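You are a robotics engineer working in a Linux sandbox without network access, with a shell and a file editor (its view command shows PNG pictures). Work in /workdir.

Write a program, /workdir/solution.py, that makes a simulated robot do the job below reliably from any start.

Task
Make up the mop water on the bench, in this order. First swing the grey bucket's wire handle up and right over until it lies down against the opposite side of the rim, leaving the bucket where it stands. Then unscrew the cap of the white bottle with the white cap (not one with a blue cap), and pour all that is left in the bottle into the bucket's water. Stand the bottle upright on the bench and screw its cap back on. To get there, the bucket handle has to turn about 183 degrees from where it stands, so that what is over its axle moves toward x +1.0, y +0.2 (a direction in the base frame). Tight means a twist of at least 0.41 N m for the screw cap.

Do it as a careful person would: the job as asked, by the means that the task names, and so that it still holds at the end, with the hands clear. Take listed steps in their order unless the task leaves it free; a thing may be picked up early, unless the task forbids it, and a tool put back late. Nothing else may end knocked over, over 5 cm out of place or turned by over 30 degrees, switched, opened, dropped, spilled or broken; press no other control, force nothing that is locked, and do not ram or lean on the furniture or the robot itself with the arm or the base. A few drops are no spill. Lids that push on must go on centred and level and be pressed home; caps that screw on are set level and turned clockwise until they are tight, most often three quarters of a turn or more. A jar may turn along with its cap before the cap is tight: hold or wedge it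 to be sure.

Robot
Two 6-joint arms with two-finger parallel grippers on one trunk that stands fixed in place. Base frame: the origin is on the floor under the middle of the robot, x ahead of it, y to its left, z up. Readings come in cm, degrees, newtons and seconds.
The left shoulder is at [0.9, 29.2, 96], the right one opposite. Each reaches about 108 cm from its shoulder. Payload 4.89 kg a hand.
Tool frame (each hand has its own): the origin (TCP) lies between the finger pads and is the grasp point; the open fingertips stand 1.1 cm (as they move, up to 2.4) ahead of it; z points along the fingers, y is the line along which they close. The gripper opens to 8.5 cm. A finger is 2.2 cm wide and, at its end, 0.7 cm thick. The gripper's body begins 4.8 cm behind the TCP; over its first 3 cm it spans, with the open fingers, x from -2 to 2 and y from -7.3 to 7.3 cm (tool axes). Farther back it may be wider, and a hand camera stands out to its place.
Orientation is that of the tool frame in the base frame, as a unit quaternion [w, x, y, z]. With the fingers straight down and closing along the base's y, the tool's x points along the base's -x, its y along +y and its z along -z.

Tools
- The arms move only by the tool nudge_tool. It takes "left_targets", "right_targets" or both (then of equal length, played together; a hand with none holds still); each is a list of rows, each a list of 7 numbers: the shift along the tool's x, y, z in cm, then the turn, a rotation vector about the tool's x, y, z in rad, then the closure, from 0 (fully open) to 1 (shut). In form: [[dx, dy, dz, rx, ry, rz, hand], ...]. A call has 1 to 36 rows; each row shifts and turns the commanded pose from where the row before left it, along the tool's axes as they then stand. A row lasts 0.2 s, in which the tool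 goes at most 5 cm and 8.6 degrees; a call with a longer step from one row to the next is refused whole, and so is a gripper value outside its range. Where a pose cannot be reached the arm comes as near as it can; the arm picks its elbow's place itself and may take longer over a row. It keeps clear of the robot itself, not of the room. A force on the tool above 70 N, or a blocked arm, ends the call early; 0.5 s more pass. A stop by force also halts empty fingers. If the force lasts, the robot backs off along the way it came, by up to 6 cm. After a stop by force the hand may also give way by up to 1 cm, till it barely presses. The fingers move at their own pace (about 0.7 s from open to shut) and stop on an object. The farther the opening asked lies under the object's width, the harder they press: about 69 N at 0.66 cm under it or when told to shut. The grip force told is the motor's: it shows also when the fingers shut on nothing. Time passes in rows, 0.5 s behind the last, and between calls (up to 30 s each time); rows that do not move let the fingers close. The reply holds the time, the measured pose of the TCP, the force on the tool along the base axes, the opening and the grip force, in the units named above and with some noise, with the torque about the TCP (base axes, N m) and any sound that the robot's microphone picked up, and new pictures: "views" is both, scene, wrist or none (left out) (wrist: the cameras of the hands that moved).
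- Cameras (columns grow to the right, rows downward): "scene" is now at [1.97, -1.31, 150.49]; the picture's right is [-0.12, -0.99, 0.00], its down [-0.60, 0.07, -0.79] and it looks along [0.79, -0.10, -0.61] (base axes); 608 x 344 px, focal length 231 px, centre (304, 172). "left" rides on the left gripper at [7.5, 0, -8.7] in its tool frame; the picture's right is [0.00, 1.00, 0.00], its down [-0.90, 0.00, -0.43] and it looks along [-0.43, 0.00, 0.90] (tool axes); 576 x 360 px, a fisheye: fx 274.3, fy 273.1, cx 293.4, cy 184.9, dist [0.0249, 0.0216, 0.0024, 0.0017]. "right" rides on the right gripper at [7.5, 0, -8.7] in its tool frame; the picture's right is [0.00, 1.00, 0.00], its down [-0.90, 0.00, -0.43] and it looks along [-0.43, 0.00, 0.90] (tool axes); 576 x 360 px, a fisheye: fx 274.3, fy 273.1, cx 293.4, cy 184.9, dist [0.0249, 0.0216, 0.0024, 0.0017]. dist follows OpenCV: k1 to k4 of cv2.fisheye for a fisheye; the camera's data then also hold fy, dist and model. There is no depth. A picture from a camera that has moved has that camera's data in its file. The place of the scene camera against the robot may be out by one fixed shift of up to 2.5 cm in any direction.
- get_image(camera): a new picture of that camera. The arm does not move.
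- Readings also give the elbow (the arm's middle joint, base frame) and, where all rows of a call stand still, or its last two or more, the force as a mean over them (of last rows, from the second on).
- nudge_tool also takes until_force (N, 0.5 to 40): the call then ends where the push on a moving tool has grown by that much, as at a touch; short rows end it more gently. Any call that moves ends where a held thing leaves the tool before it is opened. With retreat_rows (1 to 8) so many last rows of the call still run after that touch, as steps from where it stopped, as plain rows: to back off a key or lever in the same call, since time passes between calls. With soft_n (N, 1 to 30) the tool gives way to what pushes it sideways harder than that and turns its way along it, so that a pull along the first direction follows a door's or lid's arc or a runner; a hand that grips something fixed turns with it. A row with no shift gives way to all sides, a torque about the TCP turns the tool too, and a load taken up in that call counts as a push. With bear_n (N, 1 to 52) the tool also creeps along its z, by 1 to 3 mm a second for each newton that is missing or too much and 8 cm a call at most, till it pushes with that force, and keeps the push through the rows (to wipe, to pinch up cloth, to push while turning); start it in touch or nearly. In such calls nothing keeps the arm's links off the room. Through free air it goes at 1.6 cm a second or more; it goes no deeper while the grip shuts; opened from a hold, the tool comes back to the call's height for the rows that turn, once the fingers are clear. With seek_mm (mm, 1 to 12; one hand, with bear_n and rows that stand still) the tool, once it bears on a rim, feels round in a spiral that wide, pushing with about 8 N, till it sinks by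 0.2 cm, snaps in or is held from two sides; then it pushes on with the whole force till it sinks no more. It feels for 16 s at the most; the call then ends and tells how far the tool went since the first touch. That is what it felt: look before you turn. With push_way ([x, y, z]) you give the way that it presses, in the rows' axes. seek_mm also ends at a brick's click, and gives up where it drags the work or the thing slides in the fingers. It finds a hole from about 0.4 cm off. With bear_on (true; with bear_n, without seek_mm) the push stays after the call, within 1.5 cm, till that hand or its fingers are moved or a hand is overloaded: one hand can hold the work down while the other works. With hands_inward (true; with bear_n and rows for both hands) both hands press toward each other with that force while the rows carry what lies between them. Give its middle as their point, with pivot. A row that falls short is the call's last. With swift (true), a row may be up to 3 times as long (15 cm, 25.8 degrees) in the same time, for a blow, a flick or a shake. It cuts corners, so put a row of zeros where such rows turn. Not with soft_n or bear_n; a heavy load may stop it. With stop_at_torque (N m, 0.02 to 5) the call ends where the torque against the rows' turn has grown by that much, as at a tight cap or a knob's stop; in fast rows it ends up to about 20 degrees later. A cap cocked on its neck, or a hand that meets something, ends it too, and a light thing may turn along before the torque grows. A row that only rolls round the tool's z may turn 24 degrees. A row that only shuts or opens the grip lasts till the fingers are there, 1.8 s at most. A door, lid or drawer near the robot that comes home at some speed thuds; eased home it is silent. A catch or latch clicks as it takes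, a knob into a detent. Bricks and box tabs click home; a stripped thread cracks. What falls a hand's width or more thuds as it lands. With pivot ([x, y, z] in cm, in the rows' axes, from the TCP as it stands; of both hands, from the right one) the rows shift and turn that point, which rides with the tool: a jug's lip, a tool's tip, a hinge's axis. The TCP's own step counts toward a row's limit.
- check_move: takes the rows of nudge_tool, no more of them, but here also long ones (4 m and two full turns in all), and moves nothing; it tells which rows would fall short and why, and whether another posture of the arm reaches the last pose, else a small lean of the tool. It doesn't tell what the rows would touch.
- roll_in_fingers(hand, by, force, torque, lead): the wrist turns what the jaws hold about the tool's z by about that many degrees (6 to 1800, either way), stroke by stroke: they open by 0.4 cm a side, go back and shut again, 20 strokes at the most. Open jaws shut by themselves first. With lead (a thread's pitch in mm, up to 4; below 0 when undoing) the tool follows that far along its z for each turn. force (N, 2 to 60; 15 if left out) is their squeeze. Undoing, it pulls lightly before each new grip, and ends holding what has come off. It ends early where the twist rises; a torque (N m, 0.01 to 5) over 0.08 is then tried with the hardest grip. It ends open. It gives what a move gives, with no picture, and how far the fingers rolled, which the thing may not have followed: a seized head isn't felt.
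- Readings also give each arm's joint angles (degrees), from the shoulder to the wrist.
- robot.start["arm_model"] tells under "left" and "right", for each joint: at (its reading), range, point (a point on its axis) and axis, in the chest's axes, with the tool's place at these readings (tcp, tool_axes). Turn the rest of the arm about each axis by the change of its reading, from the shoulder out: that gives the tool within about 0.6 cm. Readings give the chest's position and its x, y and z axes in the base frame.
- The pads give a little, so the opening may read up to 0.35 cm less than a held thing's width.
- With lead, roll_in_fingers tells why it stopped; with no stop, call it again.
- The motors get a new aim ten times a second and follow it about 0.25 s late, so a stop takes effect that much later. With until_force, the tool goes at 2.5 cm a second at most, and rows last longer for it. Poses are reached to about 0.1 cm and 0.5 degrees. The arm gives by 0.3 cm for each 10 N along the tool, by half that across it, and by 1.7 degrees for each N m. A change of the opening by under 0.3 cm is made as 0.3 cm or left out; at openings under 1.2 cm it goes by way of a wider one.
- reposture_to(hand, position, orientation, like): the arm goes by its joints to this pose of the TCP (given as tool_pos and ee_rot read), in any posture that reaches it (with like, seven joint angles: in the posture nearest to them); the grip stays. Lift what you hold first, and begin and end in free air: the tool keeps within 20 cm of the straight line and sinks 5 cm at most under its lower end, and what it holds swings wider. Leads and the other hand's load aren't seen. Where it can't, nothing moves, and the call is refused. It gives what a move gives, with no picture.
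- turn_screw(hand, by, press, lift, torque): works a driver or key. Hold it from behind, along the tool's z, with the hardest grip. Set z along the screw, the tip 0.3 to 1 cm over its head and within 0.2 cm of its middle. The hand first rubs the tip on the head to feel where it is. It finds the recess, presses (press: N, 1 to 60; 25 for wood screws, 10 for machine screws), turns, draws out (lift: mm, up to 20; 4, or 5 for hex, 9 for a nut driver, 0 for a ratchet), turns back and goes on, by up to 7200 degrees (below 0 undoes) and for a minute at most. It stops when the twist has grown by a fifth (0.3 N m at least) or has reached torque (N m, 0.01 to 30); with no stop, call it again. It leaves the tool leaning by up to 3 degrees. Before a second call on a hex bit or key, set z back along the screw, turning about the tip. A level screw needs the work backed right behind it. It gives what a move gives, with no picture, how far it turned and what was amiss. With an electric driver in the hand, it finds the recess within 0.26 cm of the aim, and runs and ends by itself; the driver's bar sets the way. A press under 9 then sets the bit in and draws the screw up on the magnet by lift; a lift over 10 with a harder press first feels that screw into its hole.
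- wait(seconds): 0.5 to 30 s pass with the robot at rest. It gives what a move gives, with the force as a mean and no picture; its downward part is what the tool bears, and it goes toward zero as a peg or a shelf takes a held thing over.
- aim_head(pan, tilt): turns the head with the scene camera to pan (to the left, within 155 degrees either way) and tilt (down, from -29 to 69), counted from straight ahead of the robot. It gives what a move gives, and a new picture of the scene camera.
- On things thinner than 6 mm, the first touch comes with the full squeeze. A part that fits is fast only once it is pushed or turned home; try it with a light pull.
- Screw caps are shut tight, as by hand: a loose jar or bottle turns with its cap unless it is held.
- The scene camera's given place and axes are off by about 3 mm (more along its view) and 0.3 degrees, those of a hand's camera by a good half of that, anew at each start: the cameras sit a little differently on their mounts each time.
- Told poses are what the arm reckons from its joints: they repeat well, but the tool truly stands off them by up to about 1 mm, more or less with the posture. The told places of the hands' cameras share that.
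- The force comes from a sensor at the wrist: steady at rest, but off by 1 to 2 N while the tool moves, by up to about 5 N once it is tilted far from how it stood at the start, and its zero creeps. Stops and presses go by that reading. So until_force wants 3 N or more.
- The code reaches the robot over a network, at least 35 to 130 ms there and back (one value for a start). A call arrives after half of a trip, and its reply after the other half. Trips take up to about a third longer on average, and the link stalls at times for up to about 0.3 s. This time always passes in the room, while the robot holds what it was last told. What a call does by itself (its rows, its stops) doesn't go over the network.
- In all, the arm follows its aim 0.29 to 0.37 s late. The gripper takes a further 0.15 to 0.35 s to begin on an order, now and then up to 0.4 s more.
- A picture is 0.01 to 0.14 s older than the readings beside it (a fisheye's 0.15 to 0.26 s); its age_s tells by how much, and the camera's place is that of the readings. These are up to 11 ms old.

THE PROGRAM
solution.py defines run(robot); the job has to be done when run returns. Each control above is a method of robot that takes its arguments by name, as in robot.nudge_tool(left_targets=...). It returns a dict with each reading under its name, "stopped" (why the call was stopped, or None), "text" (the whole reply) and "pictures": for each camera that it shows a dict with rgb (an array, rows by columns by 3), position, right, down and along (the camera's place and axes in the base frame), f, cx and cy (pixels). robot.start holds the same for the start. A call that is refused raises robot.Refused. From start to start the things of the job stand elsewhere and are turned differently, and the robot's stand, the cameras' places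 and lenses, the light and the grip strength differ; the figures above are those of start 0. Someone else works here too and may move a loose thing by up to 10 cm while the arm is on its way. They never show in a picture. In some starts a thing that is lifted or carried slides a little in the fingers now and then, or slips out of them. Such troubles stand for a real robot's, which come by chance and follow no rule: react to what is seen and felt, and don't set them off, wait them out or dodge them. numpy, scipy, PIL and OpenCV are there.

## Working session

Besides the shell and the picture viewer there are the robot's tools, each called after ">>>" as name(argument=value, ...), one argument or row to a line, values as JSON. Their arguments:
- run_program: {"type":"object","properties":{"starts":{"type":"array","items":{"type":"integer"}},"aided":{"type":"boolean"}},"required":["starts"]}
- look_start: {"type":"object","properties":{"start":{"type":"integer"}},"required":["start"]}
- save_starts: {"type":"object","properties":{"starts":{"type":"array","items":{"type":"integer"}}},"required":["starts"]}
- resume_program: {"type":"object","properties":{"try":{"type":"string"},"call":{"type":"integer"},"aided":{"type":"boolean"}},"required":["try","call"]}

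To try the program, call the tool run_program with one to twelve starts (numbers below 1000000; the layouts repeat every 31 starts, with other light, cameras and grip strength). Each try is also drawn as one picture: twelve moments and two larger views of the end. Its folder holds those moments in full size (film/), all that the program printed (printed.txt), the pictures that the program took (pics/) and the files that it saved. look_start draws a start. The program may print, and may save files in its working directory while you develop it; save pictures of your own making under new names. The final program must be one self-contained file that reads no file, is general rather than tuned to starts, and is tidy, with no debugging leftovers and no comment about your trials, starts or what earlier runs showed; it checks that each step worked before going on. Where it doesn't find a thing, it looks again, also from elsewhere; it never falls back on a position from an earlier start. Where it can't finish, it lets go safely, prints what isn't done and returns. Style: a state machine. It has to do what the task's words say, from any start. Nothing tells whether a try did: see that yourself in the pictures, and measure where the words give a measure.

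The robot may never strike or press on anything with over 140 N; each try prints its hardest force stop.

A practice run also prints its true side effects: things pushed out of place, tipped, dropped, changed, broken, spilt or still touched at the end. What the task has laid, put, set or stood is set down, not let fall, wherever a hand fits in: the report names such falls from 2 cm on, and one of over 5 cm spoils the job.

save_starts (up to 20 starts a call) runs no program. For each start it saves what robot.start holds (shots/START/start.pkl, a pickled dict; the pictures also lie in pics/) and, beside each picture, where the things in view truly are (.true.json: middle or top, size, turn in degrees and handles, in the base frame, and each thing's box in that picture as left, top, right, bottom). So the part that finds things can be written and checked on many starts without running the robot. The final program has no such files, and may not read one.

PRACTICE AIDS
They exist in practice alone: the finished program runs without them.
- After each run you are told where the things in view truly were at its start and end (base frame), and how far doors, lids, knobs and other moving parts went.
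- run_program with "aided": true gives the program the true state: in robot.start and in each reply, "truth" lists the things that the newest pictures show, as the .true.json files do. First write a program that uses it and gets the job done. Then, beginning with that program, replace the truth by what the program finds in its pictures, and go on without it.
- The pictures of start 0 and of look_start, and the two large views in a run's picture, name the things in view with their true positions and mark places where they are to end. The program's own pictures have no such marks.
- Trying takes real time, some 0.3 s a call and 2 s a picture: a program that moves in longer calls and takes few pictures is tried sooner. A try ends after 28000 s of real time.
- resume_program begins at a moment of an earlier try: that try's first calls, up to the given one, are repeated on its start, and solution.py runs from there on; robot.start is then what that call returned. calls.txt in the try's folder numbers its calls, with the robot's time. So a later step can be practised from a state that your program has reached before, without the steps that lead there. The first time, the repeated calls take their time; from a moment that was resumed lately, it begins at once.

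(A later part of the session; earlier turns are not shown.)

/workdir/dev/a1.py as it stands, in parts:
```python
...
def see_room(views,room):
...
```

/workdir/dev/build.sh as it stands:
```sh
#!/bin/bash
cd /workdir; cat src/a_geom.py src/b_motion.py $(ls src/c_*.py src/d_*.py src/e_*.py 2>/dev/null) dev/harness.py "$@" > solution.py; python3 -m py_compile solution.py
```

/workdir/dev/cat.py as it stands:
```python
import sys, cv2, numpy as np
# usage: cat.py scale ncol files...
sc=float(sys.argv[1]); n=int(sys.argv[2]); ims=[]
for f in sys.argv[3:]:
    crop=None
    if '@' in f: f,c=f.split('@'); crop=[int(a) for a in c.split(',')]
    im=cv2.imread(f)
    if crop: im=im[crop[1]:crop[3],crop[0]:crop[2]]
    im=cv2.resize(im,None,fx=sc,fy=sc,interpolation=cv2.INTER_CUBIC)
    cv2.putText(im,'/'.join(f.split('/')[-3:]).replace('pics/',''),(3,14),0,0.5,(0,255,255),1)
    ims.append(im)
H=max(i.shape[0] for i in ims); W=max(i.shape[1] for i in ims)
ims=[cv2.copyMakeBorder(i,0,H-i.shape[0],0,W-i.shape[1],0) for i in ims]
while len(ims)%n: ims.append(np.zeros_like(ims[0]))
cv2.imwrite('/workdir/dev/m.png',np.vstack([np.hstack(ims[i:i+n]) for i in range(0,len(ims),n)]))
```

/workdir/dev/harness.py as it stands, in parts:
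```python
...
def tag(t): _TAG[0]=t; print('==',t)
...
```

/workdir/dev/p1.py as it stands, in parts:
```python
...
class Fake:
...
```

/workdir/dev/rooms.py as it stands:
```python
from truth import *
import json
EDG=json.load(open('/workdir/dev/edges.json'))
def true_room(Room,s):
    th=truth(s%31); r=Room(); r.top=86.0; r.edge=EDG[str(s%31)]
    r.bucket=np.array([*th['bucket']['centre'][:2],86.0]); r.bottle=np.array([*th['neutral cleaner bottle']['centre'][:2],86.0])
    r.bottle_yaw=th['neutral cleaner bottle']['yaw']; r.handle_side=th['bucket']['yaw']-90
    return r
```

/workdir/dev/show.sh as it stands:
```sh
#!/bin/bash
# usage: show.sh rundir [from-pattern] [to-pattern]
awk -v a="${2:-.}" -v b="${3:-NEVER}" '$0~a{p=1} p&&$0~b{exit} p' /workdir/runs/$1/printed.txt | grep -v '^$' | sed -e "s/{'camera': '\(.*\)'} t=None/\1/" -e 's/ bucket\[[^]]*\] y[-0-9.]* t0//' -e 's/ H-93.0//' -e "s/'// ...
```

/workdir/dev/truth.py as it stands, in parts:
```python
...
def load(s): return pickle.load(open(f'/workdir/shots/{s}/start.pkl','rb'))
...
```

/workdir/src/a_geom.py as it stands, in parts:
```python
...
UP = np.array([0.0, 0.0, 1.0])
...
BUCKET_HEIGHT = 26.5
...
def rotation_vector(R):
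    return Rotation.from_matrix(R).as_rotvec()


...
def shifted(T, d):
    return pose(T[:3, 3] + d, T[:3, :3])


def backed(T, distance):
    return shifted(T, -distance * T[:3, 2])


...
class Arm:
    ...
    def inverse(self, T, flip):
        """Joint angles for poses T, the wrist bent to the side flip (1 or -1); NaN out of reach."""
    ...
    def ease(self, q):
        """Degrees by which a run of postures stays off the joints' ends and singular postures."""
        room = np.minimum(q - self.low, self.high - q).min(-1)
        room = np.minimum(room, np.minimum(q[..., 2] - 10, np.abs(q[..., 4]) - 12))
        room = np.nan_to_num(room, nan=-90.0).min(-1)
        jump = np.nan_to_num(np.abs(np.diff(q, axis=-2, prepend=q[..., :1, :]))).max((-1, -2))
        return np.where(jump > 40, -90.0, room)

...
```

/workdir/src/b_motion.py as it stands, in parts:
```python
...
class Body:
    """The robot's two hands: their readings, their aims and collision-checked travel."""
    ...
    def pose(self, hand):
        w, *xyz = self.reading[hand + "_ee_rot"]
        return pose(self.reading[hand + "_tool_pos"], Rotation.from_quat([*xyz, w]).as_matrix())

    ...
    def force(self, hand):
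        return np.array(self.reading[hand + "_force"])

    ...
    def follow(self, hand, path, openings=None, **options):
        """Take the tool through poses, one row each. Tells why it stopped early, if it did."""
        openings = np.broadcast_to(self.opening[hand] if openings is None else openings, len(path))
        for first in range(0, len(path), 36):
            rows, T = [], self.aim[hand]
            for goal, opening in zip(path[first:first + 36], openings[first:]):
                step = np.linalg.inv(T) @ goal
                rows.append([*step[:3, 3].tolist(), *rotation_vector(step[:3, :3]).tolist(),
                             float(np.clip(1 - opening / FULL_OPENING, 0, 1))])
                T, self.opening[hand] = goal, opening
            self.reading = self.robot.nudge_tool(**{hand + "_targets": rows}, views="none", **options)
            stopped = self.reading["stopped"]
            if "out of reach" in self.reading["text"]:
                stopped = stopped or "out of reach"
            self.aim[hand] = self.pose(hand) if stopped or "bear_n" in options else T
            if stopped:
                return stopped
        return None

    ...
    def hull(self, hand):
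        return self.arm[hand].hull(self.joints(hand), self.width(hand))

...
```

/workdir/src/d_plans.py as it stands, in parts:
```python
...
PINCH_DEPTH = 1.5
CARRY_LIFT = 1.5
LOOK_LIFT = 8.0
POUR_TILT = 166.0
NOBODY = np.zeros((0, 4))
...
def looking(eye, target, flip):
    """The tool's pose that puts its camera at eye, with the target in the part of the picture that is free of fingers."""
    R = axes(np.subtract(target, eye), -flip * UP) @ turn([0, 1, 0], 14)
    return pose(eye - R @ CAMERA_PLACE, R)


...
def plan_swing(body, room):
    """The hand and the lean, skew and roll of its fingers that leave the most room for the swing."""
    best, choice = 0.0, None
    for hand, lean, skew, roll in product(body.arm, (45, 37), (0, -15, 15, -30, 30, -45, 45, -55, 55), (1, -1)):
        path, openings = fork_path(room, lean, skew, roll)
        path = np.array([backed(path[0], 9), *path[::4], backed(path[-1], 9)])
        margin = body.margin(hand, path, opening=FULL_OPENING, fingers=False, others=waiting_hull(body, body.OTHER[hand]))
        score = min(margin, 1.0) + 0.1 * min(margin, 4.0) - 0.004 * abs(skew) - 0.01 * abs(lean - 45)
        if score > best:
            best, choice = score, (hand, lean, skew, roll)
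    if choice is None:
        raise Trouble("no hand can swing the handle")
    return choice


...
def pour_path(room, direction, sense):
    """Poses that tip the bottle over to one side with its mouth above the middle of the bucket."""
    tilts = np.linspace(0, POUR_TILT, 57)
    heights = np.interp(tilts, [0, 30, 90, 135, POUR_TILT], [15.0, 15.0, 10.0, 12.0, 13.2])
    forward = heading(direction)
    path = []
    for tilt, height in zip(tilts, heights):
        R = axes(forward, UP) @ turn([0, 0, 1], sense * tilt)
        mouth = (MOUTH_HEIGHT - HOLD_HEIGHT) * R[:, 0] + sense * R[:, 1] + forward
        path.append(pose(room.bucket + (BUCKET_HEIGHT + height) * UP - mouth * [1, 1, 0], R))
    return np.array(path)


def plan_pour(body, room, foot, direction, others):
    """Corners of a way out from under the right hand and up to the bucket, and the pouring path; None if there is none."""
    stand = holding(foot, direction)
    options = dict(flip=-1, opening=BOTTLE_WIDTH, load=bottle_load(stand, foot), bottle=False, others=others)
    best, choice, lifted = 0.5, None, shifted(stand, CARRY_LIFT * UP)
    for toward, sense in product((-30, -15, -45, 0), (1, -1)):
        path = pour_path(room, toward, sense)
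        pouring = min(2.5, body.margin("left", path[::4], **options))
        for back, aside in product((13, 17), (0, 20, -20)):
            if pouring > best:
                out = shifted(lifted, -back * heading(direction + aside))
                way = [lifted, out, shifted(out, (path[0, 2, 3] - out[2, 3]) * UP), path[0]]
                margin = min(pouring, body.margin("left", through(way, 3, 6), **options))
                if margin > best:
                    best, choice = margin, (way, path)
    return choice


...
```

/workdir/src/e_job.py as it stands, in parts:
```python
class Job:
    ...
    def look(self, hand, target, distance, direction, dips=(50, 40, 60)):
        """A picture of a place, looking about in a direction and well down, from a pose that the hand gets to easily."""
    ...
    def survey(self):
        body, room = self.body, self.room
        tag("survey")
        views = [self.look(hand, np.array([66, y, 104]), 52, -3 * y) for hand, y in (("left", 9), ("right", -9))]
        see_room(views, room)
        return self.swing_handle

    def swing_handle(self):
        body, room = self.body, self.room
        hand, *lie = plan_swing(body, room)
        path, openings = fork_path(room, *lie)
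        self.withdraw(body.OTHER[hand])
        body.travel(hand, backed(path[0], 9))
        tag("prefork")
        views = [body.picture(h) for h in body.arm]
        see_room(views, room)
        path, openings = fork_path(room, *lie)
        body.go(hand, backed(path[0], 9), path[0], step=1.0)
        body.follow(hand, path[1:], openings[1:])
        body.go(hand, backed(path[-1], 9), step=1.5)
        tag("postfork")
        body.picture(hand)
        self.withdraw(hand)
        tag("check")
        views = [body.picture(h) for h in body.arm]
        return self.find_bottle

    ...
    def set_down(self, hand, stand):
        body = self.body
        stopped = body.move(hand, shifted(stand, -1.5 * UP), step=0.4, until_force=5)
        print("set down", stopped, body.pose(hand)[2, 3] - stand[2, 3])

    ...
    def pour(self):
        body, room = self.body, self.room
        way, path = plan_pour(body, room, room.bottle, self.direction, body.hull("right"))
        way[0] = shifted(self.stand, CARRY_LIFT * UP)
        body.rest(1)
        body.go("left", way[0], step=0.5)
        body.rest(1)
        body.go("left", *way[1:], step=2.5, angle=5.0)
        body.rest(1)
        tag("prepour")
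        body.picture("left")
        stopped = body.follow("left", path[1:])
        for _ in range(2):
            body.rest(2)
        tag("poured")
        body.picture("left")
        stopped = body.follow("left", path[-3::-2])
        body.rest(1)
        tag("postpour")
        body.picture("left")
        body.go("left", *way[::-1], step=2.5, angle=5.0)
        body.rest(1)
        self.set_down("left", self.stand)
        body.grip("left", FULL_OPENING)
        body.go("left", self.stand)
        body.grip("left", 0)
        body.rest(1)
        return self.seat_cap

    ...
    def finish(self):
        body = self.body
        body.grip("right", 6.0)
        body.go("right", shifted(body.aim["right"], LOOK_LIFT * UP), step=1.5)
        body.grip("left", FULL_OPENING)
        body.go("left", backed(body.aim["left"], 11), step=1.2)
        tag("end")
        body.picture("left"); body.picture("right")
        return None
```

```bash
cd /workdir; W=400 dev/show.sh 016_start0 "===== find_bottle" | sed -e 's/ q=\[[^]]*\]//g' -e 's/Rx0 p=[^L]*$//' | cut -c1-330 | head -130; W=400 dev/show.sh 016_start22 | tail -8
```

```text
===== find_bottle
== findbottle
   #17 nudge  t=37.6 Rx19 p=[67.06,-19.07,126.61] F=[-0.6,-0.3,1.2] T=[0.05,-0.06,0.0] w=8.53 g=0.0
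   #18 get_i right bottle[70.7,-19.2,96.6] y169.0 t0 cap[70.7,-19.2,106.6] y169.0 t0
===== shift_bottle
   #19 nudge  t=39.6 Rx1 p=[67.06,-19.11,126.61] F=[-0.8,-0.2,1.3] T=[0.02,-0.09,0.0] w=6.05 g=0.0
   #20 nudge  t=41.2 Rx4 p=[70.71,-19.15,116.1] F=[-1.1,0.1,0.5] T=[-0.01,-0.14,0.02] w=6.05 g=0.0
== prepinch
   #21 get_i right bottle[70.7,-19.2,96.6] y169.0 t0 cap[70.7,-19.2,106.6] y169.0 t0
   #22 nudge  t=43.7 Rx8 p=[70.69,-19.17,108.06] F=[-0.6,0.2,0.8] T=[-0.03,-0.08,0.0] w=6.05 g=0.1
   #23 nudge  t=46.0 Rx1 p=[70.7,-19.18,108.08] F=[-0.3,0.0,0.8] T=[-0.02,-0.05,0.01] w=3.4 g=66.7
== pinched
   #24 get_i right bottle[70.7,-19.2,96.6] y169.0 t0 cap[70.7,-19.2,106.6] y169.0 t0
   #25 nudge  t=47.5 Rx3 p=[70.72,-19.18,109.61] F=[-0.8,0.7,-2.2] T=[-0.1,-0.1,-0.01] w=3.4 g=66.1
   #26 nudge  t=50.7 Rx12 p=[58.42,-29.33,109.57] F=[-0.1,0.7,-1.6] T=[-0.09,0.0,-0.01] w=3.4 g=66.3
   #27 nudge {until_force: 5} t=52.5 Rx8 p=[58.41,-29.37,108.11] F=[-1.0,0.5,-1.0] T=[-0.05,-0.15,0.0] w=3.4 g=66.2 STOP: stopped in row 6 (right hand): the force on the tool changed by as much as was asked; the commanded pose now lies on the rows line, as far along as the tool got || 
set down stopped in row 6 (right hand): the force on the tool changed by as much as was asked; the commanded pose now lies on the rows line, as far along as the tool got 0.010000000000005116
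   #28 nudge  t=54.1 Rx1 p=[58.42,-29.37,108.12] F=[-0.8,-0.2,0.3] T=[0.05,-0.11,0.01] w=6.05 g=0.1
   #29 nudge  t=56.1 Rx6 p=[58.43,-29.4,116.1] F=[-0.8,0.5,0.2] T=[-0.06,-0.1,-0.01] w=6.05 g=0.1
== stood
   #30 get_i right bottle[58.4,-29.3,96.6] y165.0 t0 cap[58.4,-29.3,106.6] y165.0 t0
===== hold_bottle
   #31 nudge  t=57.5 Rx1 p=[58.43,-29.4,116.08] F=[-0.8,0.2,0.0] T=[-0.02,-0.11,-0.01] w=6.05 g=0.0
   #32 nudge  t=61.1 Rx14 p=[58.45,-29.28,116.1] F=[-0.5,0.1,0.2] T=[0.0,-0.07,-0.02] w=6.05 g=0.0
   #33 nudge  t=66.1 Lx21 p=[53.69,30.66,143.16] F=[0.2,2.1,-1.1] T=[-0.25,-0.08,-0.11] w=8.36 g=0.1
   #34 repos {hand: left} t=67.6 Lx0 p=[59.9,35.01,154.12] F=[0.5,2.0,-2.1] T=[-0.21,-0.24,-0.18] w=8.36 g=0.2
   #35 nudge  t=76.6 Lx36 p=[44.92,-25.15,104.55] F=[0.6,2.1,-1.4] T=[-0.17,-0.18,-0.26] w=8.36 g=0.1
   #36 nudge  t=78.2 Lx4 p=[47.94,-26.82,99.31] F=[0.5,1.5,-1.6] T=[-0.1,-0.22,-0.18] w=8.36 g=0.1
== prehold
   #37 get_i right bottle[58.4,-29.3,96.6] y165.0 t0 cap[58.4,-29.3,106.6] y165.0 t0
   #38 get_i left bottle[58.4,-29.3,96.6] y165.0 t0 cap[58.4,-29.3,106.6] y165.0 t0
   #39 nudge  t=81.2 Lx10 p=[58.68,-29.59,99.27] F=[0.0,1.5,-1.9] T=[-0.12,-0.27,-0.19] w=8.36 g=0.0
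   #40 nudge  t=83.4 Lx1 p=[58.68,-29.57,99.29] F=[-0.2,1.7,-1.9] T=[-0.14,-0.27,-0.17] w=6.72 g=67.0
===== unscrew_cap
== cap
   #41 get_i right bottle[58.4,-29.5,96.6] y165.0 t0 cap[58.4,-29.6,106.6] y165.0 t0
   #42 nudge  t=86.7 Rx12 p=[58.46,-29.3,116.1] F=[-0.4,0.3,-0.2] T=[-0.04,-0.05,0.0] w=6.05 g=0.0
   #43 get_i right bottle[58.4,-29.5,96.6] y165.0 t0 cap[58.4,-29.5,106.6] y165.0 t0
   #44 nudge  t=88.8 Rx6 p=[58.48,-29.3,116.08] F=[-1.0,0.7,1.3] T=[-0.08,-0.11,-0.01] w=6.05 g=0.0
   #45 nudge  t=91.4 Rx9 p=[58.44,-29.51,108.09] F=[-0.5,0.0,0.5] T=[0.01,-0.07,-0.01] w=6.05 g=0.1
   #46 nudge  t=93.8 Rx1 p=[58.44,-29.54,108.11] F=[-0.6,0.0,0.7] T=[-0.06,-0.06,0.0] w=3.4 g=66.5
== capheld
   #47 get_i left bottle[58.4,-29.5,96.6] y165.0 t0 cap[58.4,-29.5,106.6] y165.0 t0
   #48 get_i right bottle[58.4,-29.5,96.6] y165.0 t0 cap[58.4,-29.5,106.6] y165.0 t0
   #49 roll_ {hand: right, by: -900, force: 50, lead: -3} t=127.7 
   #50 nudge  t=129.7 Rx6 p=[58.35,-29.53,111.99] F=[-0.5,0.4,0.7] T=[-0.07,-0.07,-0.02] w=3.4 g=66.5
   #51 nudge  t=131.0 Rx3 p=[58.38,-29.53,116.22] F=[-0.2,0.8,0.0] T=[-0.11,0.0,-0.02] w=3.4 g=67.0
== capoff0
   #52 get_i right bottle[58.4,-29.5,96.6] y165.0 t0 cap[58.4,-29.5,114.7] y139.0 t1
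   #53 nudge  t=133.7 Rx9 p=[58.37,-29.53,116.19] F=[-0.8,1.0,0.5] T=[-0.14,-0.11,-0.02] w=3.4 g=66.5
== capoff
   #54 get_i left bottle[58.4,-29.5,96.6] y165.0 t0 cap[58.3,-29.5,114.6] y-13.0 t1
   #55 get_i right bottle[58.4,-29.5,96.6] y165.0 t0 cap[58.3,-29.5,114.6] y-13.0 t1
===== pour
   #56 wait {seconds: 1} t=136.0 Lx0 p=[58.66,-29.59,99.28] F=[0.3,1.6,-1.4] T=[-0.14,-0.2,-0.21] w=6.72 g=67.1 
   #57 nudge  t=137.9 Lx3 p=[58.64,-29.58,100.79] F=[0.4,1.6,-3.8] T=[-0.1,-0.3,-0.22] w=6.72 g=69.1
   #58 wait {seconds: 1} t=139.6 Lx0 p=[58.64,-29.58,100.8] F=[0.4,1.5,-3.7] T=[-0.1,-0.29,-0.2] w=6.72 g=68.4 
   #59 nudge  t=146.8 Lx32 p=[61.91,7.87,127.49] F=[0.1,2.0,-3.5] T=[-0.15,-0.25,-0.22] w=6.72 g=68.7
   #60 wait {seconds: 1} t=148.4 Lx0 p=[61.92,7.85,127.47] F=[0.3,2.1,-3.4] T=[-0.14,-0.24,-0.25] w=6.72 g=69.1 
== prepour
   #61 get_i left bottle[61.6,8.0,123.3] y148.0 t1 cap[58.3,-29.5,114.6] y-13.0 t1
   #62 nudge  t=156.5 Lx36 p=[65.23,13.5,123.18] F=[0.4,2.0,-3.0] T=[-0.16,-0.21,-0.23] w=6.72 g=69.3
   #63 nudge  t=161.3 Lx20 p=[62.01,7.83,125.75] F=[0.0,2.3,-2.1] T=[-0.16,-0.19,-0.27] w=6.72 g=68.7
   #64 wait {seconds: 2} t=163.9 Lx0 p=[62.0,7.83,125.74] F=[-0.1,2.1,-2.2] T=[-0.17,-0.21,-0.24] w=6.72 g=68.8 
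   #65 wait {seconds: 2} t=166.7 Lx0 p=[62.0,7.83,125.74] F=[0.2,2.3,-2.3] T=[-0.17,-0.21,-0.28] w=6.72 g=68.7 
== poured
   #66 get_i left bottle[62.1,9.0,129.8] y153.0 t165 cap[58.3,-29.5,114.6] y-13.0 t1
   #67 nudge  t=173.3 Lx28 p=[61.96,7.82,127.55] F=[0.7,1.7,-1.7] T=[-0.12,-0.15,-0.24] w=6.72 g=68.7
   #68 wait {seconds: 1} t=174.9 Lx0 p=[61.98,7.82,127.53] F=[0.5,2.2,-1.8] T=[-0.13,-0.17,-0.27] w=6.72 g=68.7 
== postpour
   #69 get_i left bottle[61.6,8.0,123.4] y148.0 t1 cap[58.3,-29.5,114.6] y-13.0 t1
   #70 nudge  t=182.4 Lx33 p=[58.55,-29.68,101.05] F=[0.0,1.3,-2.3] T=[-0.11,-0.25,-0.17] w=6.68 g=69.5
   #71 wait {seconds: 1} t=184.2 Lx0 p=[58.56,-29.76,100.99] F=[-0.1,1.5,-2.4] T=[-0.11,-0.27,-0.18] w=6.68 g=68.5 
   #72 nudge {until_force: 5} t=185.5 Lx8 p=[58.56,-29.77,100.82] F=[0.8,1.6,-1.2] T=[-0.1,-0.27,-0.23] w=6.68 g=68.6 STOP: stopped in row 3 (left hand): the force on the tool changed by as much as was asked; the commanded pose now lies on the rows line, as far along as the tool got || 
set down stopped in row 3 (left hand): the force on the tool changed by as much as was asked; the commanded pose now lies on the rows line, as far along as the tool got 1.8199999999999932
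   #73 nudge  t=187.0 Lx1 p=[58.56,-29.77,100.83] F=[0.5,1.9,-2.0] T=[-0.12,-0.28,-0.25] w=8.53 g=0.1
   #74 nudge  t=188.0 Lx1 p=[58.39,-29.28,99.03] F=[0.5,1.3,-1.3] T=[-0.08,-0.18,-0.17] w=8.53 g=0.0
   #75 nudge  t=190.2 Lx1 p=[58.38,-29.28,99.04] F=[0.7,1.2,-1.4] T=[-0.08,-0.21,-0.17] w=6.72 g=67.4
   #76 wait {seconds: 1} t=191.8 Lx0 p=[58.38,-29.28,99.04] F=[0.6,1.3,-1.4] T=[-0.08,-0.2,-0.18] w=6.72 g=67.3 
===== seat_cap
== mouth
   #77 get_i left bottle[58.5,-29.3,96.6] y160.0 t0 cap[58.3,-29.5,114.6] y-13.0 t1
   #78 get_i right bottle[58.5,-29.3,96.6] y160.0 t0 cap[58.3,-29.5,114.6] y-13.0 t1
cap in hand [ 0.07 -0.01  0.69] 1
   #79 nudge  t=193.7 Rx4 p=[58.56,-29.25,110.7] F=[-0.6,0.2,1.1] T=[-0.04,-0.08,0.01] w=3.4 g=66.6
== overmouth
   #80 get_i left bottle[58.5,-29.3,96.6] y160.0 t0 cap[58.5,-29.2,109.1] y-13.0 t1
   #81 get_i right bottle[58.5,-29.3,96.6] y160.0 t0 cap[58.5,-29.2,109.1] y-13.0 t1
   #82 nudge {until_force: 5} t=196.5 Rx10 p=[58.58,-29.36,108.48] F=[-1.0,0.0,1.6] T=[-0.39,-0.06,0.01] w=3.4 g=66.4 STOP: stopped in row 9 (right hand): the force on the tool changed by as much as was asked; the commanded pose now lies on the rows line, as far along as the tool got || 
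== touch
   #83 get_i left bottle[58.5,-29.3,96.6] y160.0 t0 cap[58.5,-29.3,106.9] y-13.0 t0
===== tighten_cap
   #84 roll_ {hand: right, by: 720, force: 30, lead: 3, torque: 0.8} t=225.6 
== tight
   #85 get_i left bottle[58.5,-29.3,96.6] y160.0 t0 cap[58.5,-29.3,106.6] y76.0 t0
   #86 get_i right bottle[58.5,-29.3,96.6] y160.0 t0 cap[58.5,-29.3,106.6] y76.0 t0
   #87 nudge  t=228.1 Rx1 p=[58.49,-29.39,108.24] F=[-0.1,0.3,1.7] T=[-0.01,-0.06,0.0] w=3.36 g=69.0
   #88 nudge {stop_at_torque: 0.8} t=229.5 Rx20 p=[58.47,-29.42,108.23] F=[-0.4,-0.3,0.9] T=[0.0,-0.05,0.15] w=3.36 g=68.9 STOP: stopped in row 4 (right hand): the torque grew by the amount asked; the commanded pose is now the measured one || 
===== finish
   #89 nudge  t=230.9 Rx1 p=[58.47,-29.41,108.23] F=[-0.4,0.0,1.3] T=[-0.02,-0.04,0.01] w=6.05 g=0.0
   #90 nudge  t=232.9 Rx6 p=[58.49,-29.41,116.23] F=[-0.4,0.3,0.3] T=[-0.04,-0.04,-0.02] w=6.05 g=0.1
   #91 nudge  t=234.2 Lx1 p=[58.34,-29.33,99.02] F=[0.7,1.7,-1.6] T=[-0.1,-0.24,-0.23] w=8.53 g=0.1
   #92 nudge  t=237.0 Lx10 p=[47.84,-26.23,98.93] F=[0.9,1.2,-1.7] T=[-0.1,-0.24,-0.18] w=8.53 g=0.0
== end
   #93 get_i left bottle[58.4,-29.4,96.6] y158.0 t0 cap[58.4,-29.4,106.6] y75.0 t0
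   #94 get_i right bottle[58.4,-29.4,96.6] y158.0 t0 cap[58.4,-29.4,106.6] y75.0 t0
                                                                                                                                                                                                                                                                                                                                          
   #11 nudge  t=24.5 Rx12 p=[58.67,19.52,111.36] F=[-0.5,-1.1,-2.2] T=[0.0,-0.25,0.09] w=8.42 g=0.0 q=[54,42,0,60,122,148,11]
   #12 nudge  t=26.4 Rx6 p=[51.88,22.42,115.63] F=[-0.7,-1.5,-2.8] T=[0.0,-0.33,0.15] w=8.42 g=0.0 q=[60,40,0,54,106,149,22] || right hand out of reach, approached as far as the arm can: row 6 (row 6: the arm would meet the other arm; short by 0.5 cm and 0.0 degrees)
TROUBLE the right hand was stopped: out of reach
== trouble
   #13 get_i left bottle[69.8,-32.9,96.6] y38.0 t0
   #14 get_i right bottle[69.8,-32.9,96.6] y38.0 t0
   #15 get_i scene bottle[69.8,-32.9,96.6] y38.0 t0
                                                                                                                                                                                                                                                                                                                                                                                                                
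```

```bash
cd /workdir/dev && cat > p8.py <<'E'
from p1 import *
b=Body(Fake(load(22)),true_room(Room,22)); L=b.arm['left']; R=b.arm['right']
r=R.hull(np.array([60,40,54,106,149,21.]),8.5)
for eye in [(32,64,140),(32,72,140),(25,68,140),(40,70,140),(42,64,150),(35,64,150),(45,70,145),(30,70,150),(38,72,135)]:
    T=looking(np.array(eye,float),[62,8,100],1); q=L.inverse(T,1); a=L.hull(q,8.5)
    g=np.linalg.norm(a[:,None,:3]-r[None,:,:3],axis=-1)-a[:,None,3]-r[None,:,3]
    print(eye,q,L.ease(q[None]),g.min().round(1),'maxy',(a[:,1]+a[:,3]).max().round(),'minx',(a[:,0]-a[:,3]).min().round())
E
python3 p8.py; cd ..; python3 dev/cat.py 1.3 2 shots/22/pics/000_scene.png shots/8/pics/000_scene.png $(ls runs/016_start8/pics/*_right.png | sed -n 3,4p)
```

```text
(32, 64, 140) [ -70.8   -8.9   61.5   19.5   59.4 -141.9] 33.106637166862555 2.0 maxy 75.0 minx -3.0
(32, 72, 140) [ -75.     2.    50.4   13.6   62.1 -149.9] 25.14631619969572 2.4 maxy 84.0 minx -0.0
(25, 68, 140) [ -85.6   -8.    59.3   10.9   64.8 -153.4] 21.611220925270032 0.5 maxy 80.0 minx -1.0
(40, 70, 140) [ -62.8    6.4   46.5   18.7   59.2 -143. ] 32.03676901949095 1.6 maxy 82.0 minx 1.0
(42, 64, 150) [ -53.6   16.    14.3    8.3   60.9 -129.7] 4.298592698153712 1.3 maxy 74.0 minx 6.0
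(35, 64, 150) [ -63.4    5.6   27.6    8.3   61.4 -134.1] 17.595225915254915 1.6 maxy 73.0 minx 1.0
(45, 70, 145) [ -56.2   20.6   17.7    8.7   60.2 -138.9] 7.722664808607334 3.2 maxy 81.0 minx 8.0
(30, 70, 150) [ -75.6   12.8   15.3   -4.3   64.5 -145.8] 5.325118008799848 5.9 maxy 80.0 minx 2.0
(38, 72, 135) [ -67.4    3.9   57.4   21.4   59.  -148.4] 26.649513570516348 1.8 maxy 85.0 minx 0.0
```

View /workdir/dev/m.png

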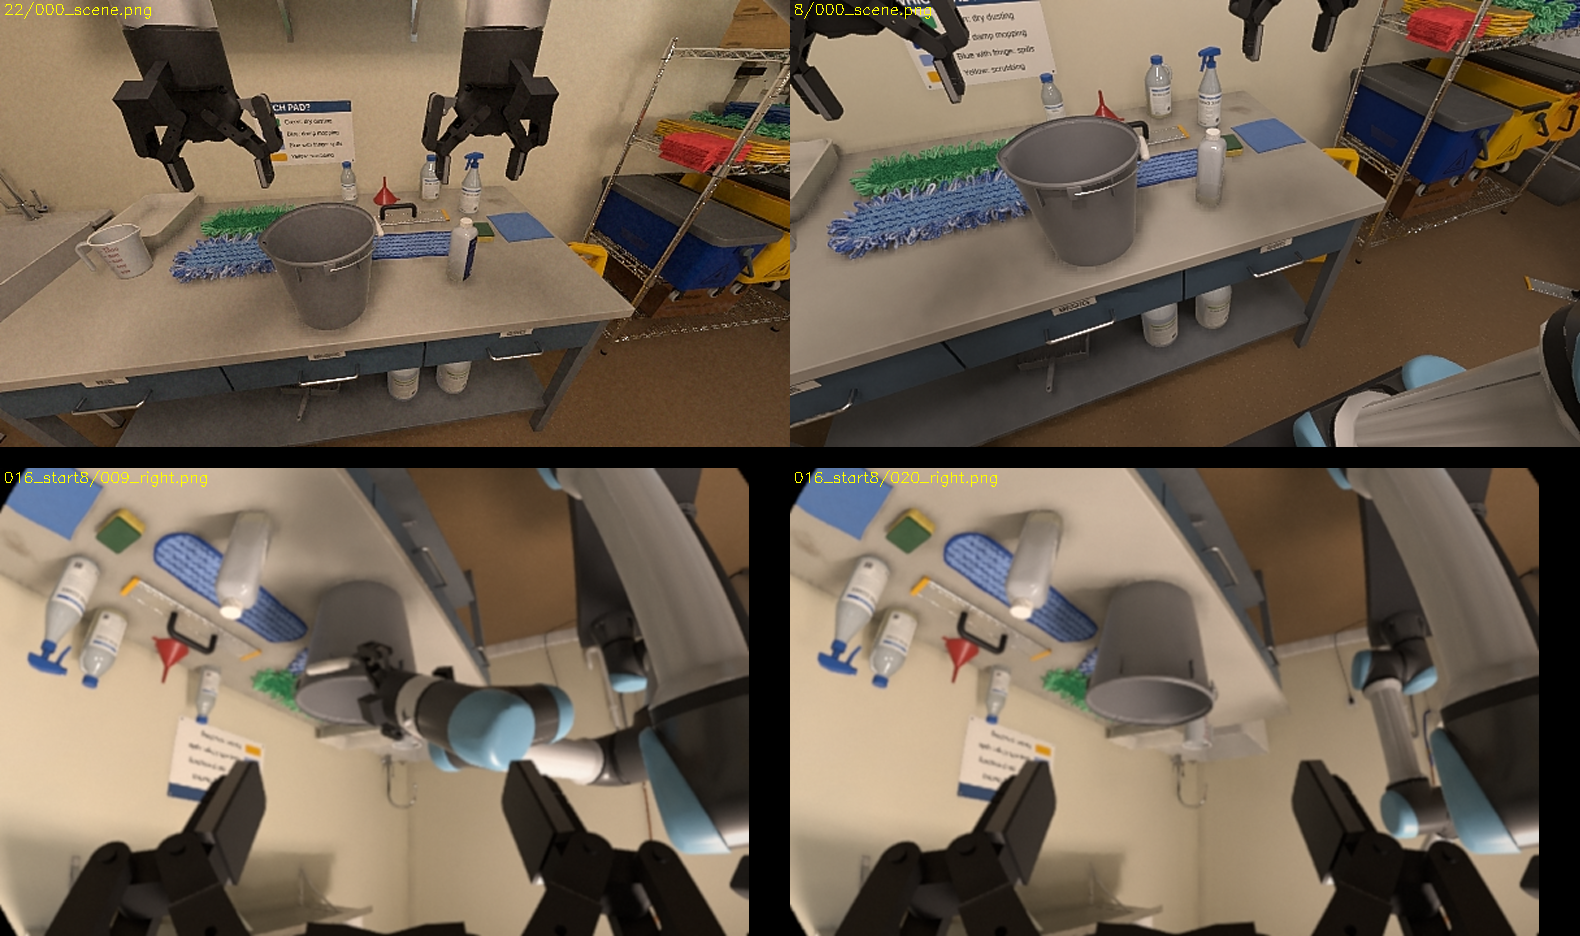

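```bash
cd /workdir && python3 - <<'E'
b=open('src/b_motion.py').read()
old=b[b.index("            stopped = self.reading[\"stopped\"]"):b.index("        return None\n\n    def move")]
new='''            stopped, now = self.reading["stopped"], self.pose(hand)
            miss = np.linalg.norm(now[:3, 3] - T[:3, 3])
            if not stopped and "bear_n" not in options:
                if miss > 1.5 or np.linalg.norm(rotation_vector(now[:3, :3].T @ T[:3, :3])) > 0.1:
                    stopped = "the pose is out of reach"
                elif miss > 0.15 and np.linalg.norm(self.force(hand)) < 6:
                    T = pose(now[:3, 3], T[:3, :3])
            self.aim[hand] = now if stopped or "bear_n" in options else T
            if stopped:
                return stopped
'''
b=b.replace(old,new)
open('src/b_motion.py','w').write(b)
s=open('src/d_plans.py').read()
s=s.replace("LOOK_LIFT = 8.0","LOOK_LIFT = 10.0").replace("[15.0, 15.0, 10.0, 12.0, 13.2]","[18.0, 17.0, 11.0, 12.5, 13.5]")
s=s.replace("CARRY_LIFT = 1.5\n","CARRY_LIFT = 1.5\nPOUR_LIFT = 4.0\n").replace("shifted(stand, CARRY_LIFT * UP)","shifted(stand, POUR_LIFT * UP)")
s=s.replace("backed(path[-1], 9)])","backed(path[-1], 7)])")
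open('src/d_plans.py','w').write(s)
e=open('src/e_job.py').read()
e=e.replace("backed(path[-1], 9)","backed(path[-1], 7)").replace("way[0] = shifted(self.stand, CARRY_LIFT * UP)","way[0] = shifted(self.stand, POUR_LIFT * UP)")
e=e.replace("shifted(stand, -1.5 * UP), step=0.4","shifted(stand, -2.5 * UP), step=0.4")
e=e.replace("""        views = [self.look(hand, np.array([66, y, 104]), 52, -3 * y) for hand, y in (("left", 9), ("right", -9))]
        see_room(views, room)
""","""        views = [self.look(hand, np.array([66, y, 104]), 52, -3 * y) for hand, y in (("left", 9), ("right", -9))]
        see_room(views, room)
        tag("overhead")
        self.look("left", room.bucket + BUCKET_HEIGHT * UP, 33, -20, (70, 60))
""")
open('src/e_job.py','w').write(e)
E
dev/build.sh dev/a1.py; cd dev; python3 p1.py | cut -c1-190 | grep -v "pour -30 -1"; cat > data.py <<'E'
import pickle,glob,json,os,numpy as np,cv2
from cam import loadpic
def items(pattern,tags=None,camera=None):
    out=[]
    for d in sorted(glob.glob('/workdir/runs/'+pattern)):
        if not os.path.exists(d+'/log.pkl'): continue
        js=[(f,json.load(open(f))) for f in sorted(glob.glob(d+'/pics/*.json')) if 'true' not in f and '/000_' not in f]
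        k=0
        for e in pickle.load(open(d+'/log.pkl','rb')):
            while not (js[k][0].endswith(e['camera']+'.json') and np.allclose(js[k][1]['position'],e['position'],atol=0.02)): k+=1
            e=dict(e,file=js[k][0].replace('.json','.png'),run=os.path.basename(d)); k+=1
            if (tags is None or e['tag'] in tags) and camera in (None,e['camera']): out.append(e)
    return out
if __name__=='__main__':
    import sys
    print(' '.join(e['file'] for e in items(sys.argv[1],sys.argv[2].split(','),sys.argv[3] if len(sys.argv)>3 else None)))
E
python3 data.py '016*' survey
```

```text
 1 B[66. 15.] b[ 67.4 -20.1] e47 ('left', 45, -15, 1)     m=1.5 spot [ 61.4 -21. ] dB=36 pitch 0 tw -28 hold -15 m=4.3 out [ 47.5 -11.2] pour -30 1 1.0s
 4 B[66. 15.] b[ 74.6 -26.6] e47 ('left', 45, -15, 1)     m=1.5 spot [ 61.4 -21. ] dB=36 pitch 0 tw 21 hold -15 m=4.3 out [ 47.5 -11.2] pour -45 -1 1.1s
 5 B[66. 15.] b[ 64.5 -31.7] e47 ('left', 45, -15, 1)     m=1.5 spot [ 61.4 -21. ] dB=36 pitch 0 tw 44 hold -15 m=4.3 out [ 47.5 -11.2] pour -15 -1 1.1s
 6 B[71. 20.] b[ 75.2 -15.1] e52 ('left', 45, -15, 1)     m=1.5 spot [ 69.4 -14. ] dB=34 pitch 0 tw -30 hold -5 m=4.2 out [54.  -6.8] pour -45 -1 1.0s
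18 B[61. 20.] b[ 58.3 -16. ] e42 ('left', 45, -15, 1)     m=1.5 hold -9 m=3.5 out [43.4 -7.8] pour -15 -1 0.7s
19 B[63.1 21.6] b[ 70.1 -22.7] e47 ('left', 45, -15, 1)     m=1.5 spot [ 64.4 -14.4] dB=36 pitch 0 tw -16 hold -5 m=3.6 out [49.  -7.2] pour 0 1 1.2s
21 B[71. 20.] b[ 69.6 -29.8] e52 ('left', 45, -15, 1)     m=1.5 hold -39 m=3.0 out [ 56.4 -19.1] pour -30 1 0.6s
22 B[63.6  8. ] b[ 69.8 -32.9] e47 ('right', 45, -45, 1)    m=1.4 spot [ 58.4 -28. ] dB=36 pitch 0 tw 37 hold -15 m=3.9 out [ 44.5 -18.2] pour -30 1 0.9s
23 B[64.3 15.6] b[ 64.3 -16.7] e47 ('left', 45, -15, 1)     m=1.5 spot [ 64.4 -18.4] dB=34 pitch 0 tw -35 hold -5 m=3.3 out [ 49.  -11.2] pour -15 -1 0.9s
24 B[61.5 22. ] b[ 63.4 -25.5] e47 ('left', 45, 0, 1)       m=1.1 spot [ 64.4 -14. ] dB=36 pitch 0 tw -36 hold -5 m=3.6 out [49.  -6.8] pour -30 1 0.9s
26 B[57.9 17.8] b[ 64.9 -29.7] e42 ('left', 45, 0, 1)       m=1.1 spot [ 53.4 -18.2] dB=36 pitch 0 tw 30 hold -15 m=3.9 out [39.5 -8.4] pour -30 1 0.9s
30 B[60.6 22.6] b[ 58.  -16.2] e47 ('left', 45, 0, 1)       m=1.1 hold -17 m=4.4 out [44.4 -6. ] pour -30 1 0.7s
/workdir/runs/016_start0/pics/002_left.png /workdir/runs/016_start0/pics/004_right.png /workdir/runs/016_start15/pics/002_left.png /workdir/runs/016_start15/pics/004_right.png /workdir/runs/016_start22/pics/002_left.png /workdir/runs/016_start22/pics/004_right.png /workdir/runs/016_start8/pics/002_left.png /workdir/runs/016_start8/pics/004_right.png
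```

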